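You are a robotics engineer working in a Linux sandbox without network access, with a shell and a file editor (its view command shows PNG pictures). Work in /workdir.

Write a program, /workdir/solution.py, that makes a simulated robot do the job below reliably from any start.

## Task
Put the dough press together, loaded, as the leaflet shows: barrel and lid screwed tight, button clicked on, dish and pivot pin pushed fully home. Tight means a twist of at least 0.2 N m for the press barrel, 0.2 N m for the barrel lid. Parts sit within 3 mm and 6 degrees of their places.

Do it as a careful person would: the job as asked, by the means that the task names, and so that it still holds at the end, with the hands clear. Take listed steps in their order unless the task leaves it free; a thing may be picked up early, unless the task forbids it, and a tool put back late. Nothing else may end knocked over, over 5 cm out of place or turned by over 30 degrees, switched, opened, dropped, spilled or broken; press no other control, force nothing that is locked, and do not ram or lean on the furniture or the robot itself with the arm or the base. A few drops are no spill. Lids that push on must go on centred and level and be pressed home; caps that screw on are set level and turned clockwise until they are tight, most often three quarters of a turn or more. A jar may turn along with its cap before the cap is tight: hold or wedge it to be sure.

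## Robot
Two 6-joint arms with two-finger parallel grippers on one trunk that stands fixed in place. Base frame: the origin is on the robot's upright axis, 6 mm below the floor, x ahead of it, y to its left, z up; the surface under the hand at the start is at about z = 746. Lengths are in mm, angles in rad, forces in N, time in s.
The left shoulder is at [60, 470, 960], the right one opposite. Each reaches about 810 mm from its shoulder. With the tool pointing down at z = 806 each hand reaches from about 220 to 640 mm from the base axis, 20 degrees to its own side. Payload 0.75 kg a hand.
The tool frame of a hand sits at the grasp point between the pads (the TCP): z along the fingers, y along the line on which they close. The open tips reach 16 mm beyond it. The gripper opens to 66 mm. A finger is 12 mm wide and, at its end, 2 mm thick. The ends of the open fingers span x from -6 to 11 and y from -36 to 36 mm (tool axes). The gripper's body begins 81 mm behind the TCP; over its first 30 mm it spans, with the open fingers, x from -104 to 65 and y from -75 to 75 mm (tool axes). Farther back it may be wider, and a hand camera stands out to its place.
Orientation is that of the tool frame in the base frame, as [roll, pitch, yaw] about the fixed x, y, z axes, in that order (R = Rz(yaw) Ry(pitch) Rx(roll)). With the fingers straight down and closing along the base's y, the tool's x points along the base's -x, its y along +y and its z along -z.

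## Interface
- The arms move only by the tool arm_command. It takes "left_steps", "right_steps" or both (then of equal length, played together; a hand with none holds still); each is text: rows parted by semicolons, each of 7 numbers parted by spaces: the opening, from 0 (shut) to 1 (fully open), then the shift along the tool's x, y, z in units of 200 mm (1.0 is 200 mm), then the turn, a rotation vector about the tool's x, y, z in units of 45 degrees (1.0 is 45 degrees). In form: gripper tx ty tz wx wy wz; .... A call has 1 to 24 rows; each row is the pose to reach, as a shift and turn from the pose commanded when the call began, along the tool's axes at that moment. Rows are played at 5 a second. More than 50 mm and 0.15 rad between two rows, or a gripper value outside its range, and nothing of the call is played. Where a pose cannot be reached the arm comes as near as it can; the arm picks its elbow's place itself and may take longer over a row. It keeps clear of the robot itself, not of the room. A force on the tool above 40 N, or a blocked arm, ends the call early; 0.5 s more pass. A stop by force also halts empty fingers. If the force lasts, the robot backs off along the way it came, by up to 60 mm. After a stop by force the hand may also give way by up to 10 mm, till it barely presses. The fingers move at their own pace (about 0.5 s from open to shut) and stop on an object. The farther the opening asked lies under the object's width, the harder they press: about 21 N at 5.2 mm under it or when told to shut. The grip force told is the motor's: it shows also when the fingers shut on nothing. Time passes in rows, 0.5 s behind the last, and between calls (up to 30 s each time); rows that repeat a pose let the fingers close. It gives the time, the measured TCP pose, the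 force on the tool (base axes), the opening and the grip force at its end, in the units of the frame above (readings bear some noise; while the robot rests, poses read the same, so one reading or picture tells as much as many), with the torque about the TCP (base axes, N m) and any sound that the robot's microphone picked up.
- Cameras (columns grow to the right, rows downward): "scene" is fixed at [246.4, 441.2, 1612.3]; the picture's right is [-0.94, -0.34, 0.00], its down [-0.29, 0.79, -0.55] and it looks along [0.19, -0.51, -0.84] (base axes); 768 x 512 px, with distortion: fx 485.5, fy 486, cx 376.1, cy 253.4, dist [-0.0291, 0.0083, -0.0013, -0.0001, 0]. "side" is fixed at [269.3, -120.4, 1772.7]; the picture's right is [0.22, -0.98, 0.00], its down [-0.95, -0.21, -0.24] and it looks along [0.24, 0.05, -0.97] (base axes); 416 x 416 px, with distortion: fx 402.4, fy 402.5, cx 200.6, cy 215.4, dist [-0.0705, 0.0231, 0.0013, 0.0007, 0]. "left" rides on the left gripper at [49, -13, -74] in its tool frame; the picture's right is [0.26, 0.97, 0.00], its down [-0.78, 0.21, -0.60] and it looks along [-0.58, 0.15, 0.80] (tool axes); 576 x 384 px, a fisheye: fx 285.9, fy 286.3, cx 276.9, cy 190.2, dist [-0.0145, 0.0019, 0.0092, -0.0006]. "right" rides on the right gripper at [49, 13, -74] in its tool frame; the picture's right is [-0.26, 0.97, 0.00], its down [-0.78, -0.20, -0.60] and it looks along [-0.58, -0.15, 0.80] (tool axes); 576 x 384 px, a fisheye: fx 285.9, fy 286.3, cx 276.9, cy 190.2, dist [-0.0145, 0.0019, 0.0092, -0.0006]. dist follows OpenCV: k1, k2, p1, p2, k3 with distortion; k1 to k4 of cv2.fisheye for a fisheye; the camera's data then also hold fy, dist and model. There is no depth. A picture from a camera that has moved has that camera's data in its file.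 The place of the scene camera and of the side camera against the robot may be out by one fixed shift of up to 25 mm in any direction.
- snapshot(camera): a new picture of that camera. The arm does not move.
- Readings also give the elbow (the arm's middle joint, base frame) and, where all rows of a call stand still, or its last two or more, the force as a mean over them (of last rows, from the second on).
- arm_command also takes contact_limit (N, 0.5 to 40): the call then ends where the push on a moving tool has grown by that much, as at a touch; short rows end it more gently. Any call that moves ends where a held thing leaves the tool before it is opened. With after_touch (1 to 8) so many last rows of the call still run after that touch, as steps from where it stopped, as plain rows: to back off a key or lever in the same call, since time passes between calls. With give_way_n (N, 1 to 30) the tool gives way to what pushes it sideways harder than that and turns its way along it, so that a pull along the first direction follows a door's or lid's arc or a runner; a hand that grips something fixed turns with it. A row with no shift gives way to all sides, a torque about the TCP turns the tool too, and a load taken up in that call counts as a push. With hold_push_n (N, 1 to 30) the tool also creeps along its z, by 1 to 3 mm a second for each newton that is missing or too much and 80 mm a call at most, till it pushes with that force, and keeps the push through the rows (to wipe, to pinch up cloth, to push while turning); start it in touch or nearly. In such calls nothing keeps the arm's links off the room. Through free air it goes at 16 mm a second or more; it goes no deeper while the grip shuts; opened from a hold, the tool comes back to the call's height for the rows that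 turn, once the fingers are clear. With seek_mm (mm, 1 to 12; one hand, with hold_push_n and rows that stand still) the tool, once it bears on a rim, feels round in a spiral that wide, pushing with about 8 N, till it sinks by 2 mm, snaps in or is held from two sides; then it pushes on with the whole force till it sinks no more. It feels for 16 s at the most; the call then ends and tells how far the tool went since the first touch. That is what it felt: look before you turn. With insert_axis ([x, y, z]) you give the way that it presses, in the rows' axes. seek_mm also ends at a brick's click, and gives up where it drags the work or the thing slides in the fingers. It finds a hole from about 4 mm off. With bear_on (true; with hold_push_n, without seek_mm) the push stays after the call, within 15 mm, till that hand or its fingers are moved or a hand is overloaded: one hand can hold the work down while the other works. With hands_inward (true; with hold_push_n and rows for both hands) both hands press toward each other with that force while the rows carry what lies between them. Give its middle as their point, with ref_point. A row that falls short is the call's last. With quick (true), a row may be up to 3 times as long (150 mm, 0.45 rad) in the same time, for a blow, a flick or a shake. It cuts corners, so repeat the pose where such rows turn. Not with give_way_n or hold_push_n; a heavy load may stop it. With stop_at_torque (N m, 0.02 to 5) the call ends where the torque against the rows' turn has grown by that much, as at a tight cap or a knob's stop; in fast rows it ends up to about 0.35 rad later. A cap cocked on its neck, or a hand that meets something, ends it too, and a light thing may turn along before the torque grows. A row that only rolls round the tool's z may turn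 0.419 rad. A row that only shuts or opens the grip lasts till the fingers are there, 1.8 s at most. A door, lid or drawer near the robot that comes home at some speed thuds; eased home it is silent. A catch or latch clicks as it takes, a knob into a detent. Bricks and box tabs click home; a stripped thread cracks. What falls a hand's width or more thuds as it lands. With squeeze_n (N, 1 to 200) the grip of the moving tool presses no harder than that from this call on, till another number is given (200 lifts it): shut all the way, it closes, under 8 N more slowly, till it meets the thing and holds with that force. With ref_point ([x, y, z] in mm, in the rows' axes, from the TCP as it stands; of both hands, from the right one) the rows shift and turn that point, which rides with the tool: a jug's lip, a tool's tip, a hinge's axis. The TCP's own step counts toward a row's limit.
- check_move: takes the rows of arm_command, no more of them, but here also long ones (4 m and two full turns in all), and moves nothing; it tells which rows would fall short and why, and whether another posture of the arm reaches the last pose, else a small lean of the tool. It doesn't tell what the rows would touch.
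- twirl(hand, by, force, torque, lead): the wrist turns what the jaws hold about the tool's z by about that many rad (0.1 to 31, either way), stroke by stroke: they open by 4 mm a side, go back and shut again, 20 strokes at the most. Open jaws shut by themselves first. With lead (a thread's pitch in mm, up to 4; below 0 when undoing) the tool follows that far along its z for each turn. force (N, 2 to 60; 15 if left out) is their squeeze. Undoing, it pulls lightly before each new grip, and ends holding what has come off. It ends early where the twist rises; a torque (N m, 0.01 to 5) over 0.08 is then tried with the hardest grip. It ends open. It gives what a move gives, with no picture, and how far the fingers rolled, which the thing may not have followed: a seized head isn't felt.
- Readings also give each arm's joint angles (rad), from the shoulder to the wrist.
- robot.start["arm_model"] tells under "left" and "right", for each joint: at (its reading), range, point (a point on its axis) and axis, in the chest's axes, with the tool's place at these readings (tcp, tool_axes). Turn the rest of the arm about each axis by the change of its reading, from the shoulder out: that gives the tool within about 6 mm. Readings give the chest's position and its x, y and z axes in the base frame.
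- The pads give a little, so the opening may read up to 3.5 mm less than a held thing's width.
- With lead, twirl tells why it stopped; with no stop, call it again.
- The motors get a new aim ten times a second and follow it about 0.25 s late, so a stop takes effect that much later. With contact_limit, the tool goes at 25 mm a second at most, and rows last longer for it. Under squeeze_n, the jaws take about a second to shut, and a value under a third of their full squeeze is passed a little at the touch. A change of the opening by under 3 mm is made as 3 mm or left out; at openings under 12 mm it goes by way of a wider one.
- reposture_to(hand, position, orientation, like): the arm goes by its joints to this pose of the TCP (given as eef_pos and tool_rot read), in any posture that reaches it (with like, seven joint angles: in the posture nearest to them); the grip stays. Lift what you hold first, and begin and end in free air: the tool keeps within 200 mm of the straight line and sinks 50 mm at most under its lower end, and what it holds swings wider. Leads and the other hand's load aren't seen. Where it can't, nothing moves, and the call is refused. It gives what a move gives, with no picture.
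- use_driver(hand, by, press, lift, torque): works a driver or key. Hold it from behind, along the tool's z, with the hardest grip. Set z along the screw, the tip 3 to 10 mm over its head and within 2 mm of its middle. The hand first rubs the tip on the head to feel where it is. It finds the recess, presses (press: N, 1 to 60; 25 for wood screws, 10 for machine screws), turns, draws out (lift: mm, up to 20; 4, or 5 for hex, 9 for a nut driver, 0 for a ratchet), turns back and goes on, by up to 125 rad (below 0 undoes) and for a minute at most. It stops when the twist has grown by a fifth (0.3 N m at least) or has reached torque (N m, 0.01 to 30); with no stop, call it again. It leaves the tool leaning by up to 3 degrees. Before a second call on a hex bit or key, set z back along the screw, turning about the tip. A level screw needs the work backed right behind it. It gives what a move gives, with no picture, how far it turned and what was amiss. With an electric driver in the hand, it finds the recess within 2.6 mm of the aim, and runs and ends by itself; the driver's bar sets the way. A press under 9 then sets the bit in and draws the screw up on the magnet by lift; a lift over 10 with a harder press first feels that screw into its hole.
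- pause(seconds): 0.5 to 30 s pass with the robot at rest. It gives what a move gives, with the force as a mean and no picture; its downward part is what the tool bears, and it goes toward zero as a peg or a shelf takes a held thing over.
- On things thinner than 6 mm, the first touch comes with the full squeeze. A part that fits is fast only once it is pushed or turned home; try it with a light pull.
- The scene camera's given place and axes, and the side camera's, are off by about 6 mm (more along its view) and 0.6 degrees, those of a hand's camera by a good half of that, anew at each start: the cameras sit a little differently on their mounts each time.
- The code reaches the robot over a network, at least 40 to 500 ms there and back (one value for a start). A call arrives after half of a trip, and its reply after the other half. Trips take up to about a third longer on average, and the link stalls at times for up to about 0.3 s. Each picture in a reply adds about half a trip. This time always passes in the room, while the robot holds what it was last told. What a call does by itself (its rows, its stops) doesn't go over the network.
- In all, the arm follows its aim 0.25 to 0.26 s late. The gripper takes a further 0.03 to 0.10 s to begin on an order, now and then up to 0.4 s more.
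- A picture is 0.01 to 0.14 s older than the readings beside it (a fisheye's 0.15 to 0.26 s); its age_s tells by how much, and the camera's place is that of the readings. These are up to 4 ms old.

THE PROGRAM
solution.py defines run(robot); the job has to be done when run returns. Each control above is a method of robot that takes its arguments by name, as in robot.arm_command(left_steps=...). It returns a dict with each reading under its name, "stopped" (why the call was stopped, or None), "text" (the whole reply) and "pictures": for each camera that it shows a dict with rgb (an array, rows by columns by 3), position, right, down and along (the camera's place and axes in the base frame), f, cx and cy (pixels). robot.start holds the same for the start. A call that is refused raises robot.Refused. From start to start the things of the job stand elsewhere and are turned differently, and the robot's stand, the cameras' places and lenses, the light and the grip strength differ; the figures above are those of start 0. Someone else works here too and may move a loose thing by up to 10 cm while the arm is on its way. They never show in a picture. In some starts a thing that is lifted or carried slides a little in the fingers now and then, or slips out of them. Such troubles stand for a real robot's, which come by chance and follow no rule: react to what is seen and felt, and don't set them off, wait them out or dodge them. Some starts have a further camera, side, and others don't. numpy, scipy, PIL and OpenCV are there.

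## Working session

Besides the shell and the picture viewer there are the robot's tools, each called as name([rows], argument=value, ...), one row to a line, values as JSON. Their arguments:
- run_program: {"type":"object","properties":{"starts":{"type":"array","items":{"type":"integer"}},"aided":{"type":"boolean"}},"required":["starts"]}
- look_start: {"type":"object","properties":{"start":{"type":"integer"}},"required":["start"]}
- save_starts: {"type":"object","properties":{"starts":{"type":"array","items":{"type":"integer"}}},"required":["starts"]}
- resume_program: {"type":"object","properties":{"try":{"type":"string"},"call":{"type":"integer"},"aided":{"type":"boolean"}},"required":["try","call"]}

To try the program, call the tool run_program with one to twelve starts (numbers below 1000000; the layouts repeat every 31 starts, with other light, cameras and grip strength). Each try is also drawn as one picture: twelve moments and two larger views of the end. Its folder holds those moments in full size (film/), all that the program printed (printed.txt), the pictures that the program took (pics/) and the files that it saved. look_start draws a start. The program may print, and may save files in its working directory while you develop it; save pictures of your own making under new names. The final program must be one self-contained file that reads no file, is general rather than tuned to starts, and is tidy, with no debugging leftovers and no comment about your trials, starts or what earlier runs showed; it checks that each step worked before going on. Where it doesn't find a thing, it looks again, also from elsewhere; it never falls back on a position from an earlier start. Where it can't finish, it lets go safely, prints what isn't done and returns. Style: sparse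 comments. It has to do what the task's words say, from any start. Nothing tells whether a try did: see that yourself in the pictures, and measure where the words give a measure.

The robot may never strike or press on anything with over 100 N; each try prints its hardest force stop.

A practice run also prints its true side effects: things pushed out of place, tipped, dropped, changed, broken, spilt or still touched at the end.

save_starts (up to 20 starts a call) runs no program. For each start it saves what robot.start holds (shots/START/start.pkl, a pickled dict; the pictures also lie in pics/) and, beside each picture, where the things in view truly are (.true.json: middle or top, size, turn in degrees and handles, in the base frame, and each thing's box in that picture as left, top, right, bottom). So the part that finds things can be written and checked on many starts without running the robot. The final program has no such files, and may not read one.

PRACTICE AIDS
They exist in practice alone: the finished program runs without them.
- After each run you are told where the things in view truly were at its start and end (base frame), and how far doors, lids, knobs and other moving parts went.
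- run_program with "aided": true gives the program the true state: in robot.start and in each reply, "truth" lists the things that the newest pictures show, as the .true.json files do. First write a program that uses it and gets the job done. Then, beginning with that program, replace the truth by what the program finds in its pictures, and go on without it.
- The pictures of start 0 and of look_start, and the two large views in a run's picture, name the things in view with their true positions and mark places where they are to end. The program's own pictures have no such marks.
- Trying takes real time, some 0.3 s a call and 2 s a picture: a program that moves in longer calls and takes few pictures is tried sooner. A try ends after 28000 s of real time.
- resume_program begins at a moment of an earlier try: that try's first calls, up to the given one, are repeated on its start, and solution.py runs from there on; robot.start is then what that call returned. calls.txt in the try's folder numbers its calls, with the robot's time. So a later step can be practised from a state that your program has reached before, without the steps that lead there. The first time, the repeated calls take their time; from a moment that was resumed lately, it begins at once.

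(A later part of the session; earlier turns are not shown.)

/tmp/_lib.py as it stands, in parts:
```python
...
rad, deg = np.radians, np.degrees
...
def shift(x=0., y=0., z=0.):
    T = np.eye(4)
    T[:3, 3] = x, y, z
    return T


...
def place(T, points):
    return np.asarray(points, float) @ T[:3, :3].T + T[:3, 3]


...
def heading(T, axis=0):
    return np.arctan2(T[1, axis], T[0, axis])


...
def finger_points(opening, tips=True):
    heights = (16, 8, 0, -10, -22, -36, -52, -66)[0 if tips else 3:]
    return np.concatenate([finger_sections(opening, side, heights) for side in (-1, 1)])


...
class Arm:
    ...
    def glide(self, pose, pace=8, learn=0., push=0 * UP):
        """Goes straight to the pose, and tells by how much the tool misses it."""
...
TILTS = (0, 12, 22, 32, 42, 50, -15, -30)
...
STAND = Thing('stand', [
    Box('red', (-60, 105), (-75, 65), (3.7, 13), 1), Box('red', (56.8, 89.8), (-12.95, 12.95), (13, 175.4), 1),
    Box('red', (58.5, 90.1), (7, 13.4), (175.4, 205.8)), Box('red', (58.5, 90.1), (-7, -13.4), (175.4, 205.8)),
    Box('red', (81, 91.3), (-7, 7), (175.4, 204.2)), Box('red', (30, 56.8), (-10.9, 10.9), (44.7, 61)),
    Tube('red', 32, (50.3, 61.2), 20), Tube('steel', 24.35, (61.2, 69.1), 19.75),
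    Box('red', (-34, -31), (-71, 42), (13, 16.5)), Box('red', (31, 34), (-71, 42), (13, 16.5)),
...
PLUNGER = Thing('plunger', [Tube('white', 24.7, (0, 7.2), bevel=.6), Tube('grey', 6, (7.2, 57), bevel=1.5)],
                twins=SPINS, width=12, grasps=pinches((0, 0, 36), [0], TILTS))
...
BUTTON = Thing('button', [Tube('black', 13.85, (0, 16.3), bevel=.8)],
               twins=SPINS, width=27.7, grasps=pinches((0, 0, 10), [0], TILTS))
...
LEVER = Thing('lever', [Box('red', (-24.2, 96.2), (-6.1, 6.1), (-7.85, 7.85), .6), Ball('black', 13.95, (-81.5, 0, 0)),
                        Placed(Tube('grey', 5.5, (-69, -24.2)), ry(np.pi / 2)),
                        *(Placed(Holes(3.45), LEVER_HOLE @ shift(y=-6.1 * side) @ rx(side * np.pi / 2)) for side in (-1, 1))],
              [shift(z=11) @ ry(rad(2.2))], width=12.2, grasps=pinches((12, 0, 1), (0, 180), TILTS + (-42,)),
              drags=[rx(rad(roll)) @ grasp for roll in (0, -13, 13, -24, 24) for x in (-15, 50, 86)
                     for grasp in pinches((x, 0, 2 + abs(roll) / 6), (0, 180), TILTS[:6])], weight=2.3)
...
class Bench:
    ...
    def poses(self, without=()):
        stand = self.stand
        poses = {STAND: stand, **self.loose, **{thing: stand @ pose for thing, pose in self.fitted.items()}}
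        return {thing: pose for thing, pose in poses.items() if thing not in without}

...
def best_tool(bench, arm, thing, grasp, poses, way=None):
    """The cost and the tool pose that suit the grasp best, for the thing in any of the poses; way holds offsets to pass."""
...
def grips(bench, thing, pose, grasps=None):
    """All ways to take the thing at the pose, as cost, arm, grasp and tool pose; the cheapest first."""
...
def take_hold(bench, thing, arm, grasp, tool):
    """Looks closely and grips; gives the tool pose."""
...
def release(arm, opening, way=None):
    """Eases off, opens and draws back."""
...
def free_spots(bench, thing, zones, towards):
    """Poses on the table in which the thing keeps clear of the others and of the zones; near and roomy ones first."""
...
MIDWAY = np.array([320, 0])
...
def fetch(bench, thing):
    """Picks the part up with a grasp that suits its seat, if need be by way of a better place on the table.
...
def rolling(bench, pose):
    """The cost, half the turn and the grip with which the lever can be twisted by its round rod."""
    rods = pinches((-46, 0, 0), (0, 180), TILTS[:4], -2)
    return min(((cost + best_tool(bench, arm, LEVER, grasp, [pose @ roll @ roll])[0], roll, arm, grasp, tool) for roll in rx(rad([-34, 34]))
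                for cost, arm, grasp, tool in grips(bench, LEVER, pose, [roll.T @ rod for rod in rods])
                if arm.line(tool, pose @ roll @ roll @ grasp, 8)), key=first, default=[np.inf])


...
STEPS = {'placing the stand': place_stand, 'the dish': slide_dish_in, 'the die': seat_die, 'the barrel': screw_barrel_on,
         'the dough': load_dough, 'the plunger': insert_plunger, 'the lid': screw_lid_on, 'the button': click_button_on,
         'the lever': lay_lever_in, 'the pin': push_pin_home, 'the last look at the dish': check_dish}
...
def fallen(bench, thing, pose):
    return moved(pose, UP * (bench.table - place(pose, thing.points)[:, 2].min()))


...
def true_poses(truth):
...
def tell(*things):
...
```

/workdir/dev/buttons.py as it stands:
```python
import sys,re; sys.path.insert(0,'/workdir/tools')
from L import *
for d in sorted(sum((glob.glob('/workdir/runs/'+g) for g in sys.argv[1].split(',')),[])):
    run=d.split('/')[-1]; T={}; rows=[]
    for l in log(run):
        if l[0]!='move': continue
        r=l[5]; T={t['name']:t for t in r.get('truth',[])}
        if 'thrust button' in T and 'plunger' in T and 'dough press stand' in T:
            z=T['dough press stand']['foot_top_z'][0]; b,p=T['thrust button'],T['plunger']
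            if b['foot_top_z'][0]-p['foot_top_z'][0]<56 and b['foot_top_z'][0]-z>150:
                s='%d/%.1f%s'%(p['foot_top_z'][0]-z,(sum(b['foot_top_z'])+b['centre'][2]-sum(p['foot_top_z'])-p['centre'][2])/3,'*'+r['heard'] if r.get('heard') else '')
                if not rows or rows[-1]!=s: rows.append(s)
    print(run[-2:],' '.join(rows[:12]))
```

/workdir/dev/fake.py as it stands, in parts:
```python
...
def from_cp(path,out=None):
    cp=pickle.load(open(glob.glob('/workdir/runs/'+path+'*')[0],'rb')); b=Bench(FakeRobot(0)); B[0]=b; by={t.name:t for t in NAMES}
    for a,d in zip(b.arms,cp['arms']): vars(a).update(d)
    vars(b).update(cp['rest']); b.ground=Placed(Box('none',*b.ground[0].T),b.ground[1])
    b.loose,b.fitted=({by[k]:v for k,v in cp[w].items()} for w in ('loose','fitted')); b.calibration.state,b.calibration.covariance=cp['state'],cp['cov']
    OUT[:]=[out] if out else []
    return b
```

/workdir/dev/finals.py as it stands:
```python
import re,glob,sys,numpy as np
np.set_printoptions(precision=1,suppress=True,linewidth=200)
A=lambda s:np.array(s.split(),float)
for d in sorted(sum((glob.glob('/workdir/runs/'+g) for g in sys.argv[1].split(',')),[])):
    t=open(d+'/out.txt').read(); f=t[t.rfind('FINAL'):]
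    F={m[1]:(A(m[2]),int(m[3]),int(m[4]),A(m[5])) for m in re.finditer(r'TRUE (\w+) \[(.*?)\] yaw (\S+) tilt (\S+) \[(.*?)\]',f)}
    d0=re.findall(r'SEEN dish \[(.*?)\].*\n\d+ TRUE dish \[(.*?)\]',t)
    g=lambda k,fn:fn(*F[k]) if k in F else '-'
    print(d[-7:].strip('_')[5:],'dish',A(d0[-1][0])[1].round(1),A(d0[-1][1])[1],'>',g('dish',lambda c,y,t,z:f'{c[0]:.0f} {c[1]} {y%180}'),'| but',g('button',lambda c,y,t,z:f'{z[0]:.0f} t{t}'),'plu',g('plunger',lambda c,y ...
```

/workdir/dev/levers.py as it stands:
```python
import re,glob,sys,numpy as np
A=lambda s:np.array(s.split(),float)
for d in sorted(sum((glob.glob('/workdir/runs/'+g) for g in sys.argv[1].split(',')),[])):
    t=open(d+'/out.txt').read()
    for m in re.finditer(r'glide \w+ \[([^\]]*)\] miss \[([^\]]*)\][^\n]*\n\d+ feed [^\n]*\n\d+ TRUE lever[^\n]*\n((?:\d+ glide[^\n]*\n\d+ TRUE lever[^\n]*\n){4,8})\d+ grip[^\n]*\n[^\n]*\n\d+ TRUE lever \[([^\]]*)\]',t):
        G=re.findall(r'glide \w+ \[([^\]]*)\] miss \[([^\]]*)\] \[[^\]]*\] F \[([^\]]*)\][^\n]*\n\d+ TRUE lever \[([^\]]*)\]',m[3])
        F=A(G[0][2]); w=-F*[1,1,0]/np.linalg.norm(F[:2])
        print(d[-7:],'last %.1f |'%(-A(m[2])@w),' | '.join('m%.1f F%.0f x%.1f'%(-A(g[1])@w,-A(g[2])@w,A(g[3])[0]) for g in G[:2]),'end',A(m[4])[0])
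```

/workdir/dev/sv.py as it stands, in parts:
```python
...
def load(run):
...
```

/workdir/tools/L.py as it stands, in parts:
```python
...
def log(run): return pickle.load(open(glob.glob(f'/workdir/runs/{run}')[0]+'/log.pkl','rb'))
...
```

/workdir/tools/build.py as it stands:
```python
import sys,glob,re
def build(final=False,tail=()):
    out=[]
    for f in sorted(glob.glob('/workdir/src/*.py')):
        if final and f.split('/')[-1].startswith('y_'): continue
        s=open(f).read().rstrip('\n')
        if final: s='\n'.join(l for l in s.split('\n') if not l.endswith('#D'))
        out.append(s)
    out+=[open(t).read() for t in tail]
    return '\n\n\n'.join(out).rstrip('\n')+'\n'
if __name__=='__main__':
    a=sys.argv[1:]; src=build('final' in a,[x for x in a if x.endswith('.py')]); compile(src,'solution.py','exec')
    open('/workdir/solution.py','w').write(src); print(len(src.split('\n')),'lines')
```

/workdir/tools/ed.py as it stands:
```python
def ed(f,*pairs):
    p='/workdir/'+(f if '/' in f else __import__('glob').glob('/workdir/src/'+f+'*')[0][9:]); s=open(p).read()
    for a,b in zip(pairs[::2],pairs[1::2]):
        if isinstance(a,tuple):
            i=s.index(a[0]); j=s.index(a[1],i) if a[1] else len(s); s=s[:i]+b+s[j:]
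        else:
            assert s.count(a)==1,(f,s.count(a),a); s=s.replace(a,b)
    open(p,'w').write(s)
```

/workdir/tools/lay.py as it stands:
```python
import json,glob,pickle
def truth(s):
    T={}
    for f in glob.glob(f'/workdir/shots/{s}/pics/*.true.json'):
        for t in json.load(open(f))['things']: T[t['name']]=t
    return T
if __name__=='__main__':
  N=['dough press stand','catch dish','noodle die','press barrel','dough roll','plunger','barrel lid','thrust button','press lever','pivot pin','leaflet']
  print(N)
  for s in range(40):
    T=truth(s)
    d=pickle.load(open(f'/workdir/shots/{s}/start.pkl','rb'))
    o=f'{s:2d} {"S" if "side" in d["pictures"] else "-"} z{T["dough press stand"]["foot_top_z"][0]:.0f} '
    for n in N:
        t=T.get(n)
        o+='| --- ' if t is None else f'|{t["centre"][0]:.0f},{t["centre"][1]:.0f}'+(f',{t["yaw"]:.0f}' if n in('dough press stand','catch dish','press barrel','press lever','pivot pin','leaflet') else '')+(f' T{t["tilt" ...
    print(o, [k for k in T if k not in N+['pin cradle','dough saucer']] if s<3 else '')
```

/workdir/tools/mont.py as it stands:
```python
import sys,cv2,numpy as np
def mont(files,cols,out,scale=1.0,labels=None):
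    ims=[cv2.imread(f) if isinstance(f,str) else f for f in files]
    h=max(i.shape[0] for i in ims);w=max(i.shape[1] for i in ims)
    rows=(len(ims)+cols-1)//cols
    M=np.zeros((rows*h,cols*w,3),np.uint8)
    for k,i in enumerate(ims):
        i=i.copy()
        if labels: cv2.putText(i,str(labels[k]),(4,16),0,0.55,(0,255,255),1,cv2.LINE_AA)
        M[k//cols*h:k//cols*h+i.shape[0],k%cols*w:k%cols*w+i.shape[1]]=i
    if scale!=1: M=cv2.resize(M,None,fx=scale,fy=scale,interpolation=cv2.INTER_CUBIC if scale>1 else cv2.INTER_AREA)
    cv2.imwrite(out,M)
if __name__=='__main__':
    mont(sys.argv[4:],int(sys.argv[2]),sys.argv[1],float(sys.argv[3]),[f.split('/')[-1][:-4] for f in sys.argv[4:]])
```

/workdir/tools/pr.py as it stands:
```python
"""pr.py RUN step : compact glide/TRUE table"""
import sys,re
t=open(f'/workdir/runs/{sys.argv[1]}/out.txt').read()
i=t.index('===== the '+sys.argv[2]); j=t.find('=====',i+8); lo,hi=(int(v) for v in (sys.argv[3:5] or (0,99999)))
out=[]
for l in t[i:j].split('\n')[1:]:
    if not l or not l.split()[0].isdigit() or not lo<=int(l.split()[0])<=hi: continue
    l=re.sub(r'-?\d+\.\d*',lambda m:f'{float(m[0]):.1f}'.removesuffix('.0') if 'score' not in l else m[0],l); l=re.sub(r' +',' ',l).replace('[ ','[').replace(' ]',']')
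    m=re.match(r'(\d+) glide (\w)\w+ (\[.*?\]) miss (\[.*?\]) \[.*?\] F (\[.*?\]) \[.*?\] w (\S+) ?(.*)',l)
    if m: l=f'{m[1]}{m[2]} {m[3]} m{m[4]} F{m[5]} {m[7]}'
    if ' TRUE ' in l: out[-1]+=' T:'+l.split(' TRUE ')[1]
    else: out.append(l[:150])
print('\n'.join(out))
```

resume_program(try="056_start75", call=559, aided=true)

```text
start 75: the program ran to its end; ended at 1277 s after 108 calls; force stops 0; side effects: none; picture: runs/057_start75/film.png
truly, at the start (base frame, mm): dough press stand middle [548.0, -45.0, 852.0], turned -103.0 degrees; catch dish middle [423.0, 121.0, 757.0], turned -5.0 degrees; noodle die middle [336.0, 7.0, 756.0], turned -132.0 degrees; dough roll middle [603.0, 216.0, 774.0], turned -116.0 degrees; plunger middle [367.0, -90.0, 777.0], turned -65.0 degrees; press lever middle [677.0, -274.0, 760.0], turned -92.0 degrees; pivot pin middle [539.0, -270.0, 763.0], turned -129.0 degrees; press barrel middle [691.0, -68.0, 778.0], turned -144.0 degrees; barrel lid middle [383.0, -186.0, 759.0], turned -18.0 degrees; thrust button middle [490.0, -175.0, 757.0], turned -102.0 degrees; pin cradle middle [536.0, -270.0, 757.0], turned -127.0 degrees; blue tiffin tin middle [575.0, -525.0, 770.0], turned -6.0 degrees; dough saucer middle [603.0, 216.0, 755.0], turned -116.0 degrees; pink tray middle [368.0, -599.0, 764.0], turned -96.0 degrees
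truly, at the end (base frame, mm): dough press stand middle [420.0, 26.0, 852.0], turned -62.0 degrees; catch dish middle [394.0, 40.0, 772.0], turned 118.0 degrees; noodle die middle [414.0, 48.0, 821.0], turned 12.0 degrees; dough roll middle [413.0, 50.0, 848.0], turned -127.0 degrees; plunger middle [414.0, 48.0, 897.0], turned -67.0 degrees; press lever middle [408.0, 62.0, 943.0], turned -62.0 degrees; pivot pin middle [443.0, -18.0, 943.0], turned -63.0 degrees; press barrel middle [414.0, 48.0, 849.0], turned -142.0 degrees; barrel lid middle [414.0, 48.0, 891.0], turned 43.0 degrees; thrust button middle [414.0, 48.0, 927.0], turned -31.0 degrees; pink tray middle [368.0, -599.0, 764.0], turned -96.0 degrees; folded teal t-shirt middle [581.0, 475.0, 779.0]; folded grey t-shirt middle [575.0, 469.0, 759.0]; blue tiffin tin middle [575.0, -525.0, 770.0], turned -6.0 degrees; pin cradle middle [536.0, -270.0, 757.0], turned -127.0 degrees; tiffin lid middle [558.0, -684.0, 763.0], turned -96.0 degrees
```

```bash
cd /workdir && grep -A2 "JAB" runs/057_start75/out.txt | cut -c1-100; grep "DEPTH\|SEEN\|TROUBLE" runs/057_start75/out.txt; python3 dev/finals.py '057*'; python3 dev/buttons.py '057*'; python3 dev/pins.py '057*'; python3 dev/levers.py '057*'; grep -B1 DEPTH runs/057_start75/out.txt; for r in 052 054 055; do python3 dev/buttons.py "$r*" | awk '{printf "%s:%s,%s ", $1, $(NF-1), $NF}'; echo; done
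```

```text
567 JAB 20 
567 TRUE plunger [  0.3   0.  147. ] yaw -4 tilt 0 [119. 176.]
567 TRUE button [  0.3   0.  177. ] yaw 32 tilt 0 [169. 186.]
569 JAB 26 
569 TRUE plunger [ -1.1  -0.4 148. ] yaw -4 tilt 0 [119. 176.]
569 TRUE button [  0.3   0.  178. ] yaw 32 tilt 0 [169. 186.]
571 JAB 32 
571 TRUE plunger [ -1.1  -0.4 148. ] yaw -4 tilt 0 [119. 176.]
571 TRUE button [  0.3   0.  178. ] yaw 32 tilt 0 [169. 186.]
573 JAB 32 
573 TRUE plunger [ -1.1  -0.4 148. ] yaw -4 tilt 0 [119. 176.]
573 TRUE button [ -0.2  -0.9 178. ] yaw 32 tilt 0 [169. 186.]
633 SEEN lever [ 0.63 -0.18  0.6 ] [-0.03 -0.33  0.26] 0.93
656 DEPTH 0.55
661 SEEN pin [-0.19  0.1  -0.02] [-0.63  0.    1.31] 0.98
664 SEEN dish [-1.73 -0.35  0.84] [ 0.02 -0.05 -0.06] 0.91
75 dish -0.4 -21.4 > -2 -21.4 0 | but 170 t0 plu 119 lev -15 194 y0 t0 pin -5.3 y-1
75 119/30.3 119/30.0 118/30.3 119/30.0 119/29.7 119/30.3 120/30.0 119/30.3 118/30.0 119/30.3
057_start75 right yaw -63 at [414.  48.] bearing of way -28 lever [-15.    0.7 194. ] 0
    -41/0/9/0 -35/1/13/0 -28/1/13/0 -21/2/14/0 -15/1/14/0 -10/2/15/0 -5/2/20/1 -5/-1/7/1
656   fit ['stand'] score 0.88 n 249 moved [-0.28  0.26  0.59] [-0.02  0.07 -0.06]
656 DEPTH 0.55
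28:117/29.7,117/30.0 29:118/29.0,118/28.7 32:118/28.7,118/29.0 33:119/28.7,119/29.0 34:120/28.7,119/28.7 36:118/29.0,118/28.7 37:118/29.0,118/28.7 40:119/28.7,120/28.7 41:119/29.0,119/28.7 43:119/28.7,119/29.0 44:119/29.0,119/28.7 53:116/28.7,116/29.0 
42:120/28.7,120/29.0 45:119/29.0,118/28.7 46:118/29.0,118/28.7 47:118/28.7,118/29.0 48:120/28.7,119/29.0 49:118/28.7,118/29.0 50:118/29.0,119/28.7 51:119/29.0,119/28.7 52:118/28.7,119/28.7 54:118/29.0,118/28.7 55:118/29.0,118/28.7 56:118/29.0,118/28.7 
57:119/28.7,119/29.0 58:119/28.7,119/29.0 59:118/29.0,118/28.7 60:118/29.0,118/28.7 61:118/28.7,118/29.0 62:120/28.7*snap,120/28.7 63:118/29.0,119/28.7 64:119/28.7,118/29.0 65:119/28.7,119/29.0 66:118/29.0,118/28.7 69:118/29.0,118/28.7 70:118/28.7,119/29.0 
```

```bash
cd /workdir
cat > dev/t_but.py <<'EOF'
def probe(bench):
    bench.loose[BUTTON] = bench.stand @ bench.fitted.pop(BUTTON)
    _, arm, grasp, tool = grips(bench, BUTTON, bench.loose[BUTTON])[0]
    tool = take_hold(bench, BUTTON, arm, grasp, tool)
    for h in (2, 4, 6, 8):
        arm.glide(shift(z=h) @ tool, 2)
        tell(PLUNGER, BUTTON)
    release(arm, 50)
    tell(PLUNGER, BUTTON)
STEPS['the lever'] = probe
del STEPS['the pin'], STEPS['the last look at the dish']
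EOF
python3 tools/build.py dev/t_run.py dev/t_but.py
```

```text
2395 lines
```

resume_program(try="056_start75", call=559, aided=true)

```text
start 75: the program ran to its end; ended at 1120 s after 17 calls; force stops 0; side effects: none; picture: runs/058_start75/film.png
truly, at the start (base frame, mm): dough press stand middle [548.0, -45.0, 852.0], turned -103.0 degrees; catch dish middle [423.0, 121.0, 757.0], turned -5.0 degrees; noodle die middle [336.0, 7.0, 756.0], turned -132.0 degrees; dough roll middle [603.0, 216.0, 774.0], turned -116.0 degrees; plunger middle [367.0, -90.0, 777.0], turned -65.0 degrees; press lever middle [677.0, -274.0, 760.0], turned -92.0 degrees; pivot pin middle [539.0, -270.0, 763.0], turned -129.0 degrees; press barrel middle [691.0, -68.0, 778.0], turned -144.0 degrees; barrel lid middle [383.0, -186.0, 759.0], turned -18.0 degrees; thrust button middle [490.0, -175.0, 757.0], turned -102.0 degrees; pin cradle middle [536.0, -270.0, 757.0], turned -127.0 degrees; blue tiffin tin middle [575.0, -525.0, 770.0], turned -6.0 degrees; dough saucer middle [603.0, 216.0, 755.0], turned -116.0 degrees; pink tray middle [368.0, -599.0, 764.0], turned -96.0 degrees
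truly, at the end (base frame, mm): dough press stand middle [420.0, 26.0, 852.0], turned -62.0 degrees; catch dish middle [394.0, 40.0, 772.0], turned 118.0 degrees; plunger middle [413.0, 49.0, 897.0], turned -66.0 degrees; press lever middle [677.0, -274.0, 760.0], turned -92.0 degrees; pivot pin middle [539.0, -270.0, 763.0], turned -129.0 degrees; press barrel middle [414.0, 48.0, 849.0], turned -142.0 degrees; barrel lid middle [414.0, 48.0, 891.0], turned 43.0 degrees; thrust button middle [413.0, 48.0, 927.0], turned -30.0 degrees; pink tray middle [368.0, -599.0, 764.0], turned -96.0 degrees; folded teal t-shirt middle [581.0, 475.0, 779.0]; folded grey t-shirt middle [575.0, 469.0, 759.0]; blue tiffin tin middle [575.0, -525.0, 770.0], turned -6.0 degrees; pin cradle middle [536.0, -270.0, 757.0], turned -127.0 degrees; tiffin lid middle [558.0, -684.0, 763.0], turned -96.0 degrees; dough saucer middle [603.0, 216.0, 755.0], turned -116.0 degrees
```

```bash
cd /workdir && python3 tools/pr.py 058_start75 lever 564 600 | cut -c1-200 | head -12
```

```text
564l [421.4 48.4 949.3] m[0.5 1.3 -1.4] F[1.3 -1.3 3.6] 
565l [421.4 48.4 941.3] m[0.6 -0.3 0.1] F[1.5 -0.6 2.5] 
566 grip left 0 26.9 24.2 
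567l [421.4 48.4 943.3] m[0.3 0.1 -2.8] F[2.7 -2.6 -5.2]  T:plunger [-1.1 -0.4 148] yaw -4 tilt 0 [119 177] T:button [-0.2 -0.9 178] yaw 32 tilt 0 [170 186]
568l [421.4 48.4 945.3] m[-0 -0.1 -3.1] F[2.1 -1.6 -4.6]  T:plunger [-1.1 -0.4 150] yaw -4 tilt 0 [121 178] T:button [-0.2 -0.9 180] yaw 32 tilt 0 [171 188]
569l [421.4 48.4 947.3] m[0.1 -0.1 -3.4] F[1.8 -1.1 -6.6]  T:plunger [-1.1 -0.4 151] yaw -4 tilt 0 [123 180] T:button [-0.2 -0.9 181] yaw 32 tilt 0 [173 190]
570l [421.4 48.4 949.3] m[-0.2 0.2 -4.5] F[2.6 -1.5 -8]  T:plunger [-1.1 -0.4 152] yaw -4 tilt 0 [123 181] T:button [-0.2 -0.9 182] yaw 32 tilt 0 [174 190]
572 grip left 50 49.9 0.1 
573l [421.1 48.7 989.8] m[-0.4 0 -1.3] F[-0.2 0.3 -4.4]  T:plunger [-1.1 -0.4 148] yaw -4 tilt 0 [119 176] T:button [-0.2 -0.9 178] yaw 32 tilt 0 [170 186]
574 CHECKPOINT probe 1115.8 cpu 1.1
575 travel left [380 440 978.5] q [-0.1 -0.2 2.1 0.1 1.1 -0.2] vias 0 miss [0.2 0.2 0.2] w 49.9 
576 FINAL T:stand [413.9 48.2 749] -62 tilt 0 T:dish [-2.1 -21.4 23] yaw -180 tilt 0 [15 32] T:barrel [0.3 0 100] yaw -80 tilt 0 [62 138] T:plunger [-1.1 -0.4 148] yaw -4 tilt 0 [119 176] T:lid [0.3 0
```

```bash
cd /workdir; python3 tools/sum.py '055_start65'; grep -h "DRAW\|LOCATE lever" runs/055_start65/out.txt; cat > /tmp/a.py <<'EOF'
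import sys; sys.path.insert(0,'/workdir/dev')
from fake import *
b=from_cp('055_start65/cp_*click'); p=b.loose[LEVER]; print(p[:3,3],deg(heading(p)),b.table,len(grips(b,LEVER,p)),len(grips(b,LEVER,p,LEVER.drags)))
q=fallen(b,LEVER,p); print(q[:3,3],len(grips(b,LEVER,q)),len(grips(b,LEVER,q,LEVER.drags)))
for n in ('055_start60','055_start70','056_start71'):
    b=from_cp(n+'/cp_*click'); arm,seat=fetch(b,LEVER); S=free_spots(b,LEVER,[],MIDWAY)
    C=np.array([(best_tool(b, arm, LEVER, inv(arm.hold), [s])[0],rolling(b,s)[0]) for s in S]); print(n,arm.side,len(S),(C<99).sum(0),C[(C<99).all(1)][:6].ravel(), b.ground.solid.ends[:,:2].ravel())
EOF
python3 /tmp/a.py
```

```text
055_start65 ~plu ~but sta@108 
  !116 'stopped in row 5 (left hand): the held thing left the tool') slide_dish_in>fetch>pick>glide>follow>send
   
  !158 'the dish is not where it was') slide_dish_in>fetch>pick>take_hold
   dis[0.2 -0.1 0.6] dis@229 
  !236 'stopped in row 5 (left hand): the held thing left the tool') seat_die>lower>fetch>pick>glide>follow>send
   die@296 ~bar T0.39 bar@528 dou@551 plu@580 T0.46 lid@688 J32 but@719 <lev 
  !736 'a pose is beyond the left arm') lay_lever_in>fetch_lever>fetch>pick>take_hold>glide
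   <lev lev[0.8 0.0 -0.8] lev@812 pin[-0.5 -1.8 -0.0] pin[-0.8 -0.4 -0.2] pin@859
50 LOCATE lever [639.39 -20.15] merit 0.59 score 0.79 others [0.47 0.26]
154 LOCATE lever [640.14 -20.78] merit 0.58 score 0.80 others []
194 LOCATE lever [640.51 -20.89] merit 0.59 score 0.78 others []
274 LOCATE lever [641.35 -21.18] merit 0.60 score 0.83 others []
719 DRAW lever right [-55.    95.26   0.  ] cost 7.68
773 LOCATE lever [592.68  72.88] merit 0.59 score 0.81 others []
773 DRAW lever left [-35.    60.62   0.  ] cost 1.79
[641.35 -21.18 754.77] -83.22860881872532 747.7780535627146 0 0
[641.35 -21.18 759.11] 0 3
055_start60 right 805 [ 75 105] [] [ 164.53 -172.31  709.84  447.71]
055_start70 left 820 [170  59] [] [ 300.81 -347.5   778.58  368.99]
056_start71 right 832 [ 72 147] [] [ 282.5  -224.44  817.63  406.29]
```

```bash
cd /workdir && python3 - <<'EOF'
import sys; sys.path.insert(0,'tools')
from ed import ed
ed('j_','''    costs[(tools[:, 2, :3] @ finger_points(thing.opening).T).min(1) + tools[:, 2, 3] < bench.table - 1] = np.inf
''','''    tips = (tools[:, 2, :3] @ finger_points(thing.opening).T).min(1) + tools[:, 2, 3]
    costs[tips < place(poses[0], thing.points)[:, 2].min() - .8] = np.inf
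''')
ed('k_',"(0, 180), TILTS[:4], -2)","(0, 180), TILTS, -2)","[spot])[0] < 4 and","[spot])[0] < 8 and")
EOF
python3 tools/build.py dev/t_run.py; python3 /tmp/a.py; cat src/l_stand.py
```

```text
2382 lines
[641.35 -21.18 754.77] -83.22860881872532 747.7780535627146 0 2
[641.35 -21.18 759.11] 0 3
055_start60 right 805 [ 75 122] [] [ 164.53 -172.31  709.84  447.71]
055_start70 left 820 [170  73] [0.28 9.32 0.28 8.71 1.23 8.34] [ 300.81 -347.5   778.58  368.99]
056_start71 right 832 [ 72 185] [0.35 8.25 0.56 8.08 0.36 8.13] [ 282.5  -224.44  817.63  406.29]
# ---------------------------------------------------------------- bringing the stand within reach of both hands
# It is too heavy to lift: shut fingers tow it by its ring, or turn it by a push near a corner.

WORK_PLACE, LEEWAY = np.array([390., 35., -66.]), np.array([35., 70., 36.])
BALANCE, FOOT_SPREAD = np.array([33., -3, 0]), 80.
FOOTPRINT = Box('none', (-60, 105), (-75, 65), (-999, 999))
CORNERS = np.array(list(itertools.product((-60, 105), (-75, 65), [0], [1])))
# Points on the base's sides, and the inward direction there.
PUSH_POINTS = [((x, y, 8), (0, -np.sign(y), 0)) for x in (-44, 89) for y in (-75, 65)]
PUSH_POINTS += [((x, y, 8), (-np.sign(x), 0, 0)) for x in (-60, 105) for y in (-59, 49)]


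class Stroke:
    """The stand's poses during one push, with the fingertips' place at each."""

    def __init__(self, poses, tips):
        self.poses, self.tips = np.concatenate([poses[:1], poses]), tips
        self.checks, self.arm, self.attitude = np.linspace(0, len(poses), 5).astype(int), None, None

    def zones(self):
        return [(STAND, pose) for pose in self.poses[::-2]] + [(FINGERS, tool) for tool in moved(self.attitude, self.tips[::3])]

    def gaps(self, points):
        """How far each point lies from the stand before the stroke, and at the least from stand and fingers during it."""
        gaps = FOOTPRINT.gap((points - self.poses[self.checks, None, :3, 3]) @ self.poses[self.checks, :3, :3])
        return gaps[0], np.minimum(gaps, norm(points[:, :2] - self.tips[self.checks, None, :2], axis=-1) - 16).min(0)

    def choose_hand(self, bench):
        """Chooses the arm and the tool's attitude that suit the stroke best, and gives their cost."""
        options, ends, ways = [], self.tips[[0, -1]], unit(self.tips[[1, -1]] - self.tips[[0, -2]])
        for arm in bench.arms:
            attitudes = rz(arm.bearing(ends[0])) @ PUSHING
            costs = strain(arm, moved(attitudes, np.r_[self.tips[::-4], ends[:1], ends + UP * HOVER][:, None])).max(0)
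            costs += 12 * np.maximum(.2 - attitudes[:, :3, 2] @ ways.T, 0).max(1) ** 2 + 20 * np.maximum(.9 + attitudes[:, 2, 2], 0)
            options += [(cost, arm, attitude) for cost, attitude in zip(costs, attitudes) if cost < 9]
        for cost, self.arm, self.attitude in sorted(options, key=first):
            if self.misses(bench, bench.loose):
                return cost
        return np.inf

    def misses(self, bench, obstacles):
        return all(bench.clearance(self.arm, self.arm.solve(moved(self.attitude, self.tips[i])), 0,
                                   {**obstacles, STAND: self.poses[i], COLUMN: self.poses[i]}, [STAND]) > 11 for i in self.checks)


PUSHING = np.array([aimed((0, 0, 0), *rad(angles)) @ shift(-3.6, 0, -16)
                    for angles in itertools.product(range(-88, 89, 22), (2, 14, 24, 34, 45), (0, -45, 45))])


def tow(stand, goal):
    step, lever = np.r_[goal - stand[:2, 3], 0], -stand[:3, :3] @ BALANCE
    shares, askew = np.linspace(0, 1, 2 + int(norm(step) / 8)), np.angle(complex(*step[:2]) / complex(*lever[:2]))
    fading = np.exp(-shares * norm(step) * norm(lever) / (FOOT_SPREAD ** 2 + lever @ lever))
    poses = moved(stand @ rz(askew - 2 * np.arctan(np.tan(askew / 2) * fading)), np.outer(shares, step))
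    return Stroke(poses, np.r_[poses[:, :3, 3], poses[-1:, :3, 3] + 9 * unit(step)] + 49 * UP)


def shove(stand, point, inward, angle):
    leverage = np.cross(point - BALANCE, inward)[2]
    centre = shift(*BALANCE + np.cross(UP, inward) * FOOT_SPREAD ** 2 / leverage)
    poses = stand @ centre @ rz(np.sign(leverage) * np.linspace(0, angle, 2 + int(angle / .05))) @ inv(centre)
    return Stroke(poses, np.r_[[place(stand, point - 18 * inward)], poses[:, :3] @ np.r_[point - 4 * inward, 1]])


def strokes_from(stand):
    goals = [WORK_PLACE[:2] + offset for offset in itertools.product((-20, 0, 20, 50), (-50, -20, 10, 40, 70))]
    goals += list(stand[:2, 3] + circle(8, 45)[:, :2])
    return ([tow(stand, goal) for goal in goals if norm(goal - stand[:2, 3]) > 15]
            + [shove(stand, *np.array(push, float), rad(angle)) for push in PUSH_POINTS for angle in (18, 35, 55)])


def misplacement(stand):
    x, y, yaw = np.r_[stand[:2, 3], deg(heading(stand))] - WORK_PLACE
    return abs(np.array([x, y, wrap(yaw, 360)])) / LEEWAY


def can_pass_on(bench, thing):
    """Whether there is a spot on the table where both arms can take the thing."""
    return any(len({grip[1] for grip in grips(bench, thing, spot)}) == 2 for spot in free_spots(bench, thing, [], MIDWAY)[:40])


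def work_cost(bench, poses):
    """How awkward the assembly would be with the stand as it is supposed to be."""
    bench.fitted, cost = {}, screwing(bench, 165)[0]
    for thing, seat in SEATS.items():
        if thing in (DISH, DOUGH, LEVER, PIN) and cost < np.inf:
            seated, least = seating(bench, thing)
            nearer = min(bench.arms, key=lambda arm: norm(arm.shoulder - poses[thing][:3, 3]))
            workable = any(seated(nearer, grasp)[0] < 3 for grasp in thing.grasps) or can_pass_on(bench, thing)
            detour = least + (2.5 if workable else 20)
            cost += min((price / 4 + min(seated(arm, grasp)[0], detour) for price, arm, grasp, _ in grips(bench, thing, poses[thing])),
                        default=np.inf if thing in HOLDERS else detour)
        bench.fitted[thing] = seat
    return cost


def plan_strokes(bench, fixed):
    """A best-first search for strokes that end with the stand well placed; each comes with the things in its way."""
    points = [place(pose, thing.points) for thing, pose in bench.loose.items()]
    things, firsts, points = list(bench.loose), np.cumsum([0] + [len(each) for each in points[:-1]]), np.concatenate(points)
    movable, queue, order, visited = [thing for thing in things if thing not in fixed], [], itertools.count(), set()

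    def add(cost, plan, stage):
        off = misplacement(plan[-1][0].poses[-1] if plan else bench.stand)
        guess = min(off[:2] @ off[:2], 2.5 + .2 * norm(off[:2])) + min(off[2] ** 2, 2.6 * off[2])
        if cost < np.inf:
            heapq.heappush(queue, (cost + guess, next(order), cost, plan, stage))

    add(0, [], 'reached')
    while queue and len(visited) < 250:
        _, _, cost, plan, stage = heapq.heappop(queue)
        stand = plan[-1][0].poses[-1] if plan else bench.stand
        supposed, cell = bench.supposing(stand, movable), tuple(np.r_[stand[:2, 3] / 18, heading(stand) / .2].round())
        if stage == 'done':
            note('PLAN', cost, len(visited), *[('tow' if s.tips[0][2] > bench.table + 30 else 'shove', *np.r_[s.poses[-1][:2, 3], deg(heading(s.poses[-1]))].round().astype(int).tolist(), *[t.name for t in near]) for s, near in plan])  #D
            return plan
        if stage == 'final':
            lane = min(footprint_gap(LANE, stand, place(bench.loose[thing], thing.points)).min() for thing in fixed)
            add(cost + (max(work_cost(supposed, bench.loose) - 3.5, 0) / 2 if lane > 8 else np.inf), plan, 'done')
        elif stage == 'proposed' and cell not in visited:
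            add(cost + plan[-1][0].choose_hand(supposed) / 2, plan, 'reached')
        elif cell not in visited:
            visited.add(cell)
            if misplacement(stand).max() < 1.4:
                add(cost, plan, 'final')
            cleared = [thing for _, near in plan for thing in near]
            for stroke in strokes_from(stand):
                before, during = (np.minimum.reduceat(gaps, firsts) for gaps in stroke.gaps(points))
                near = {thing: gap for thing, was, gap in zip(things, before, during) if gap < min(20, was - 2)}
                price = sum(.4 * (thing not in cleared) if thing in movable else (20 - gap) / 4 + 20 * (gap < 5) for thing, gap in near.items())
                overhang = bench.ground.gap(CORNERS @ stroke.poses[:, :3].transpose(0, 2, 1)).max(1)
                price += max(overhang.max() - max(overhang[0], 8), 0) / 4
                add(cost + 1.8 + price, plan + [(stroke, [thing for thing in near if thing in movable])], 'proposed')
    raise Blocked('no way to move the stand')


def make_stroke(bench, stroke):
    arm, attitude = stroke.arm, stroke.attitude
    note('hand', arm.side, attitude[:3, 2])  #D
    arm.opening = OPEN / 2
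    bench.travel(arm, moved(attitude, stroke.tips[0] + UP * HOVER))
    tools, lead = moved(attitude, place(sight(bench, arm) @ inv(stroke.poses[0]), stroke.tips)), np.zeros(3)
    arm.opening = 0
    arm.glide(shift(z=25) @ tools[0], 5, .6)
    arm.glide(tools[0], 6)
    tell(STAND)  #D
    try:
        for part in np.array_split(tools[1:], 1 + len(tools) // 4):
            miss = arm.glide(moved(part[-1], lead), 6) + lead
            lead = np.clip(lead - .6 * miss, [-15, -15, -14], 15)
            note('pushed', miss, lead); tell(STAND)  #D
            if norm(miss) > 28:
                break
    finally:
        done = norm(tools[:, :3, 3] - arm.tool()[:3, 3], axis=1).argmin()
        bench.calibration.disturb(15, .3, stroke.poses[done] @ inv(stroke.poses[0]))
        arm.relax()
        back = moved(arm.tool(), 4 * unit(stroke.tips[-2] - stroke.tips[-1]))
        arm.haven = shift(z=HOVER) @ back
        arm.glide(back)
        arm.glide(arm.haven, 12, .3)
    note('EXPECTED', stroke.poses[-1][:2, 3], deg(heading(stroke.poses[-1]))); tell(STAND)  #D
    if not measure_stand(bench, [arm, arm.partner], 1):
        raise Trouble('the stand is not where it was put')


def place_stand(bench):
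    stuck, cramped = [], False
    for _ in range(20):
        fixed = [thing for thing in bench.loose if thing not in MOVABLE] + stuck
        plan = plan_strokes(bench, fixed)
        goal = plan[-1][0].poses[-1] if plan else bench.stand
        zones = [zone for stroke, _ in plan for zone in stroke.zones()] + [(LANE, goal)]
        if not plan:
            break
        stroke, near = plan[0]
        try:
            for thing, pose in bench.poses([STAND, *fixed]).items():
                if thing in near or not stroke.misses(bench, {thing: pose}):
                    set_aside(bench, thing, stroke.zones() if cramped else zones, pose[:2, 3])
        except Blocked:
            if thing not in bench.loose:
                raise
            stuck, cramped = stuck + [thing] * cramped, True
            continue
        make_stroke(bench, stroke)
        stuck, cramped = [], False
    else:
        raise Trouble('the stand does not come to its place')
    for thing, pose in bench.poses([STAND, DISH, *fixed]).items():
        if footprint_gap(LANE, goal, place(pose, thing.points)).min() < 12:
            set_aside(bench, thing, zones, pose[:2, 3])
    for arm in bench.arms:
        measure_stand(bench, [arm], 3, 6)
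```

```bash
cd /workdir && for a in "67 117 128" "71 72 84"; do set -- $a; awk -v a=$2 -v b=$3 '$1>=a && $1<=b' runs/056_start$1/out.txt | grep -v pushed | sed -E 's/([0-9])\.[0-9]+/\1/g; s/ +/ /g' | cut -c1-130; echo; done
```

```text
118 grip left 30 29 0 
119 glide left [298 128 837 ] miss [-0 -0 1] [-0 -0 0] F [ 0. 0 -3] [-0 -0 -0] w 29 
119 hand left [ 0. -0 -0]
120 travel left [352 173 811] q [-0 0 2 -0 0 2] vias 1 miss [ 0 -0 -0] w 32 
121 fit ['stand'] score 0 n 207 moved [0 0 1] [-0 -0 0]
122 glide left [353 173 793] miss [ 0 0 -0] [ 0 -0 0] F [0. 0 2] [-0 0 -0] w 0 
123 glide left [353 173 768] miss [0 0 0 ] [0 0 0] F [ 1 -1 2] [ 0 0 -0] w 0 
123 TRUE stand [375 51 744. ] 60 tilt 0
124 STOP stopped in row 8 (left hand): the force on the tool passed its limit at 40 N (the readings are from after the stop); the 
126 glide left [374 168 769] miss [ 2 -3 8] [-0 -0 0] F [ 5 -5. -4] [ 0 0 -0 ] w 0 
127 glide left [374 168 814] miss [ 2. -2 8] [-0 -0 -0] F [-1 0 -4] [-0 -0 0] w 0 
127 TROUBLE Stopped('the left arm stopped: stopped in row 8 (left hand): the force on the tool passed its limit at 40 N (the readi
128 glide left [374 168 814] miss [ 1 -2 7] [-0 -0 -0 ] F [ 1 -0 3] [ 0 0 -0] w 0 

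72 travel right [ 376 -121 926 ] q [ 0 0 1 0 0 -1] vias 0 miss [ 0 -1 -1] w 65 
73 fit ['stand'] score 0 n 634 moved [ 7 -5 0] [ 0 0 -19]
73 calibration 2 [-0 0 0 -4 4 2 0 0 0 0 0 0 0 0 0 0] [ 417 39 746 -306]
73 PLAN 5 3 ('shove', 459, -23, -121) ('tow', 370, 15, -96)
73 hand left [ 0 -0 -0]
74 travel right [ 380. -440. 976] q [ 0 -0 2 0 1 0] vias 0 miss [-1 -0 -0] w 65 
75 travel left [318 128 815] q [-1 0 2. 0 0 -2] vias 0 miss [-0 0 1] w 33 
76 fit ['stand'] score 0 n 151 moved [-2 1 1 ] [ 0 0 -0]
77 glide left [316 129 796] miss [-0 -0 0. ] [ 0 0 -0] F [ 1 -1 2] [0 0 0] w 0 
78 glide left [316 129 771] miss [ 0 0 -0] [ 0 0 -0] F [ 0 -1. 4] [ 0 -0 0 ] w 0 
78 TRUE stand [415 47 748. ] -175 tilt 0
79 glide left [309 90 771] miss [5 6 3] [ 0 -0 1] F [-3 14 10] [ 0 -0 0] w 0 
79 TRUE stand [423 36 748. ] -170 tilt 0
80 STOP stopped in row 8 (left hand): the force on the tool passed its limit at 40 N (the readings are from after the stop); the c
82 glide left [311 72 774] miss [ 3 -1 10] [-0 -0 -0] F [ 2 -7 -3] [0 0 0] w 0 
83 glide left [311 72 819] miss [ 3 -0 9] [-0 -0 -0] F [-1 1 -5] [-0 -0 -0] w 0 
83 TROUBLE Stopped('the left arm stopped: stopped in row 8 (left hand): the force on the tool passed its limit at 40 N (the readin
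84 glide left [311 72 819] miss [ 3 -0 9] [-0 -0 -0] F [-0 -0 1] [-0 -0 -0] w 0 
```

```bash
cd /workdir && python3 dev/plan_all.py 9 34 && python3 tools/build.py final && python3 -c "import ast;ast.parse(open('solution.py').read())" && grep -n "note(\|tell(\|LOG\|TRUTH\|MERITS" solution.py | head
```

```text
34 ok 6+18s sim 751 [390  45 -98] T ~plu ~lid ~but . dis(l-0 0.1) die(l15 0.3) bar(l-135 0.7) ~bar bar(l65 1.5) dou(l-12 0.1) plu(l-12 0.1) ~lid lid(l-12 0.1) but(l-22 0.2) <lev lev(l-22 0.3) pin(r-12 0.3)
9 ok 7+17s sim 689 [368 -24 -98] S S . dis(l-0 0.1) die(l-22 0.3) <bar bar(l45 0.8) ~bar bar(l-135 0.8) dou(l-12 0.2) plu(l-12 0.2) lid(r-12 0.2) but(l-22 0.2) lev(r15 0.5) pin(r-12 0.3)
2214 lines
```

run_program(starts=[76,77])

```text
start 76: the program ran to its end; ended at 1251 s after 645 calls; force stops 0; side effects: none; picture: runs/059_start76/film.png
truly, at the start (base frame, mm): dough press stand middle [434.0, -93.0, 848.0], turned 58.0 degrees; catch dish middle [362.0, 294.0, 753.0], turned 49.0 degrees; noodle die middle [370.0, 180.0, 752.0], turned 137.0 degrees; dough roll middle [495.0, 236.0, 770.0], turned -81.0 degrees; plunger middle [280.0, -125.0, 773.0], turned 37.0 degrees; press lever middle [606.0, -167.0, 756.0], turned -70.0 degrees; pivot pin middle [460.0, -293.0, 759.0], turned -112.0 degrees; press barrel middle [524.0, 100.0, 773.0], turned 98.0 degrees; barrel lid middle [320.0, -282.0, 754.0], turned 152.0 degrees; thrust button middle [260.0, 4.0, 753.0], turned 119.0 degrees; pin cradle middle [457.0, -294.0, 753.0], turned -111.0 degrees; dough saucer middle [495.0, 236.0, 751.0], turned -81.0 degrees; blue tiffin tin middle [581.0, -486.0, 766.0], turned 1.0 degrees; pink tray middle [385.0, -586.0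, 760.0], turned -89.0 degrees
truly, at the end (base frame, mm): dough press stand middle [422.0, 54.0, 848.0], turned -26.0 degrees; catch dish middle [395.0, 49.0, 768.0], turned 154.0 degrees; noodle die middle [405.0, 68.0, 817.0], turned 20.0 degrees; dough roll middle [405.0, 68.0, 844.0], turned -93.0 degrees; plunger middle [404.0, 69.0, 891.0], turned -53.0 degrees; press lever middle [391.0, 76.0, 936.0], turned -26.0 degrees; pivot pin middle [467.0, 32.0, 938.0], turned -26.0 degrees; press barrel middle [404.0, 69.0, 845.0], turned 158.0 degrees; barrel lid middle [404.0, 69.0, 887.0], turned -131.0 degrees; thrust button middle [404.0, 69.0, 920.0], turned 75.0 degrees; folded teal t-shirt middle [459.0, 507.0, 774.0]; folded grey t-shirt middle [454.0, 500.0, 754.0]; pink tray middle [385.0, -586.0, 760.0], turned -89.0 degrees; pin cradle middle [458.0, -292.0, 753.0], turned -111.0 degrees; blue tiffin tin middle [581.0, -486.0, 766.0], turned 1.0 degrees; dough saucer middle [495.0, 236.0, 751.0], turned -81.0 degrees

start 77: the program ran to its end; ended at 1579 s after 708 calls; force stops 0; side effects: none; picture: runs/059_start77/film.png
truly, at the start (base frame, mm): dough press stand middle [544.0, 120.0, 845.0], turned -8.0 degrees; catch dish middle [337.0, 244.0, 750.0], turned -160.0 degrees; noodle die middle [570.0, 263.0, 749.0], turned 106.0 degrees; dough roll middle [473.0, 273.0, 767.0], turned -87.0 degrees; plunger middle [237.0, 67.0, 770.0], turned -16.0 degrees; press lever middle [609.0, -125.0, 753.0], turned -79.0 degrees; pivot pin middle [488.0, -262.0, 756.0], turned -117.0 degrees; press barrel middle [493.0, -48.0, 770.0], turned 129.0 degrees; barrel lid middle [377.0, 30.0, 751.0], turned -82.0 degrees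; thrust button middle [360.0, 132.0, 750.0], turned 79.0 degrees; pin cradle middle [485.0, -262.0, 750.0], turned -116.0 degrees; dough saucer middle [473.0, 273.0, 748.0], turned -87.0 degrees
truly, at the end (base frame, mm): dough press stand middle [384.0, 58.0, 845.0], turned -43.0 degrees; catch dish middle [356.0, 61.0, 765.0], turned -43.0 degrees; noodle die middle [370.0, 77.0, 814.0], turned -131.0 degrees; dough roll middle [374.0, 77.0, 841.0], turned -104.0 degrees; plunger middle [371.0, 77.0, 889.0], turned -2.0 degrees; press lever middle [360.0, 88.0, 934.0], turned -43.0 degrees; pivot pin middle [419.0, 23.0, 935.0], turned -43.0 degrees; press barrel middle [371.0, 77.0, 842.0], turned -83.0 degrees; barrel lid middle [371.0, 77.0, 884.0], turned 118.0 degrees; thrust button middle [371.0, 78.0, 917.0], turned 122.0 degrees; folded teal t-shirt middle [436.0, 500.0, 771.0]; folded grey t-shirt middle [431.0, 494.0, 751.0]; pink tray middle [379.0, -593.0, 757.0], turned -88.0 degrees; blue tiffin tin middle [573.0, -490.0, 763.0], turned 2.0 degrees; dough saucer middle [473.0, 273.0, 748.0], turned -87.0 degrees; pin cradle middle [485.0, -262.0, 750.0], turned -116.0 degrees
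```

```bash
cd /workdir; cat > dev/doughs.py <<'EOF'
import sys,re; sys.path.insert(0,'/workdir/tools')
from L import *
for d in sorted(sum((glob.glob('/workdir/runs/'+g) for g in sys.argv[1].split(',')),[])):
    run=d.split('/')[-1]; rows=[]; held=[]
    for l in log(run):
        if l[0]!='move': continue
        r=l[5]; T={t['name']:t for t in r.get('truth',[])}
        if 'dough roll' in T and 'dough press stand' in T and 'press barrel' in T:
            S=true_poses(T)[STAND]; t=T['dough roll']; p=place(inv(S),t['centre']); p[:2]-=place(inv(S),T['press barrel']['centre'])[:2]
            if norm(p[:2])<8 and p[2]<150: (rows if p[2]<104 else held).append([*p,t['tilt']])
    if rows: R=np.array(rows); print(run[-3:].strip('t'),'%.1f>%.1f>%.1f t%d'%(norm(held[-1][:2]),norm(R[:3,:2].mean(0)),norm(R[-40:,:2].mean(0)),R[-1,3]),end=' | ')
print(t)
EOF
python3 dev/doughs.py '052*,054*,055*,056*'; cat start0/pics/000_scene.json | head -c 600; ls shots/0 shots/0/pics; python3 -c "
import json;d=json.load(open('/workdir/shots/0/pics/000_scene.true.json'))
for t in d if isinstance(d,list) else d.values(): print(t)" | cut -c1-330
```

```text
28 2.2>1.4>2.1 t0 | 29 1.4>1.0>0.9 t0 | 32 1.0>1.0>1.0 t0 | 33 1.4>1.4>1.5 t0 | 34 1.4>3.0>2.2 t0 | 36 2.2>1.1>2.0 t0 | 37 1.0>1.4>2.3 t0 | 40 1.4>3.0>3.0 t0 | 41 2.0>1.7>2.6 t0 | 43 2.8>2.7>3.1 t0 | 44 1.4>2.2>2.9 t0 | 53 2.2>2.8>2.2 t0 | 42 1.0>0.5>0.2 t0 | 45 2.2>2.2>1.7 t0 | 46 2.2>2.3>2.8 t0 | 47 2.2>1.4>1.4 t0 | 48 1.4>2.2>2.6 t0 | 49 1.0>2.0>1.4 t0 | 50 1.4>2.1>2.0 t0 | 51 1.0>2.8>3.3 t0 | 52 1.4>1.4>1.2 t0 | 54 2.0>2.0>1.0 t0 | 55 1.4>0.0>0.6 t0 | 56 2.2>2.8>2.0 t0 | 57 1.0>1.0>1.1 t0 | 58 1.0>1.4>1.9 t0 | 59 0.0>3.0>3.2 t0 | 60 1.4>1.0>1.2 t0 | 61 1.4>3.2>3.2 t0 | 62 2.2>2.2>1.4 t0 | 63 1.4>2.8>2.3 t0 | 64 2.0>2.8>2.7 t0 | 65 1.0>1.4>1.5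 t0 | 66 1.0>1.4>2.4 t0 | 69 1.4>1.0>1.1 t0 | 70 0.0>3.0>2.8 t0 | 62 2.2>2.8>2.8 t0 | 67 1.0>1.0>1.3 t0 | 68 2.2>1.4>2.2 t0 | 71 2.0>2.0>2.2 t0 | 72 3.0>2.2>2.2 t0 | 73 0.0>1.4>1.0 t0 | 74 2.2>1.4>1.4 t0 | 75 0.0>2.2>2.3 t0 | 80 1.4>1.0>2.1 t0 | 83 1.4>1.0>1.1 t0 | 84 1.4>1.4>0.5 t0 | 93 2.2>1.0>1.1 t0 | {'name': 'dough roll', 'centre': [437.0, 51.0, 845.0], 'size': [44.0, 43.0, 40.0], 'yaw': -104.0, 'tilt': 0, 'foot_top_z': [825.0, 865.0]}
{"position": [246.4, 441.2, 1612.3], "right": [-0.9389, -0.3442, 0.0], "down": [-0.2883, 0.7864, -0.5463], "along": [0.1881, -0.5129, -0.8376], "f": 485.5, "cx": 376.1, "cy": 253.4, "fy": 486.0, "dist": [-0.0291, 0.0083, -0.0013, -0.0001, 0], "model": "radial", "age_s": 0.022}shots/0:
pics
start.pkl

shots/0/pics:
000_left.json
000_left.png
000_left.true.json
000_right.json
000_right.png
000_right.true.json
000_scene.json
000_scene.png
000_scene.true.json
000_side.json
000_side.png
000_side.true.json
0.0
[{'name': 'dough press stand', 'centre': [558.0, -52.0, 849.0], 'size': [165.0, 140.0, 206.0], 'yaw': -101.0, 'tilt': 0, 'foot_top_z': [746.0, 952.0], 'box': [269, 162, 367, 296]}, {'name': 'catch dish', 'centre': [458.0, 271.0, 755.0], 'size': [56.0, 115.0, 17.0], 'yaw': -40.0, 'tilt': 0, 'foot_top_z': [746.0, 763.0], 'box': [2
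```

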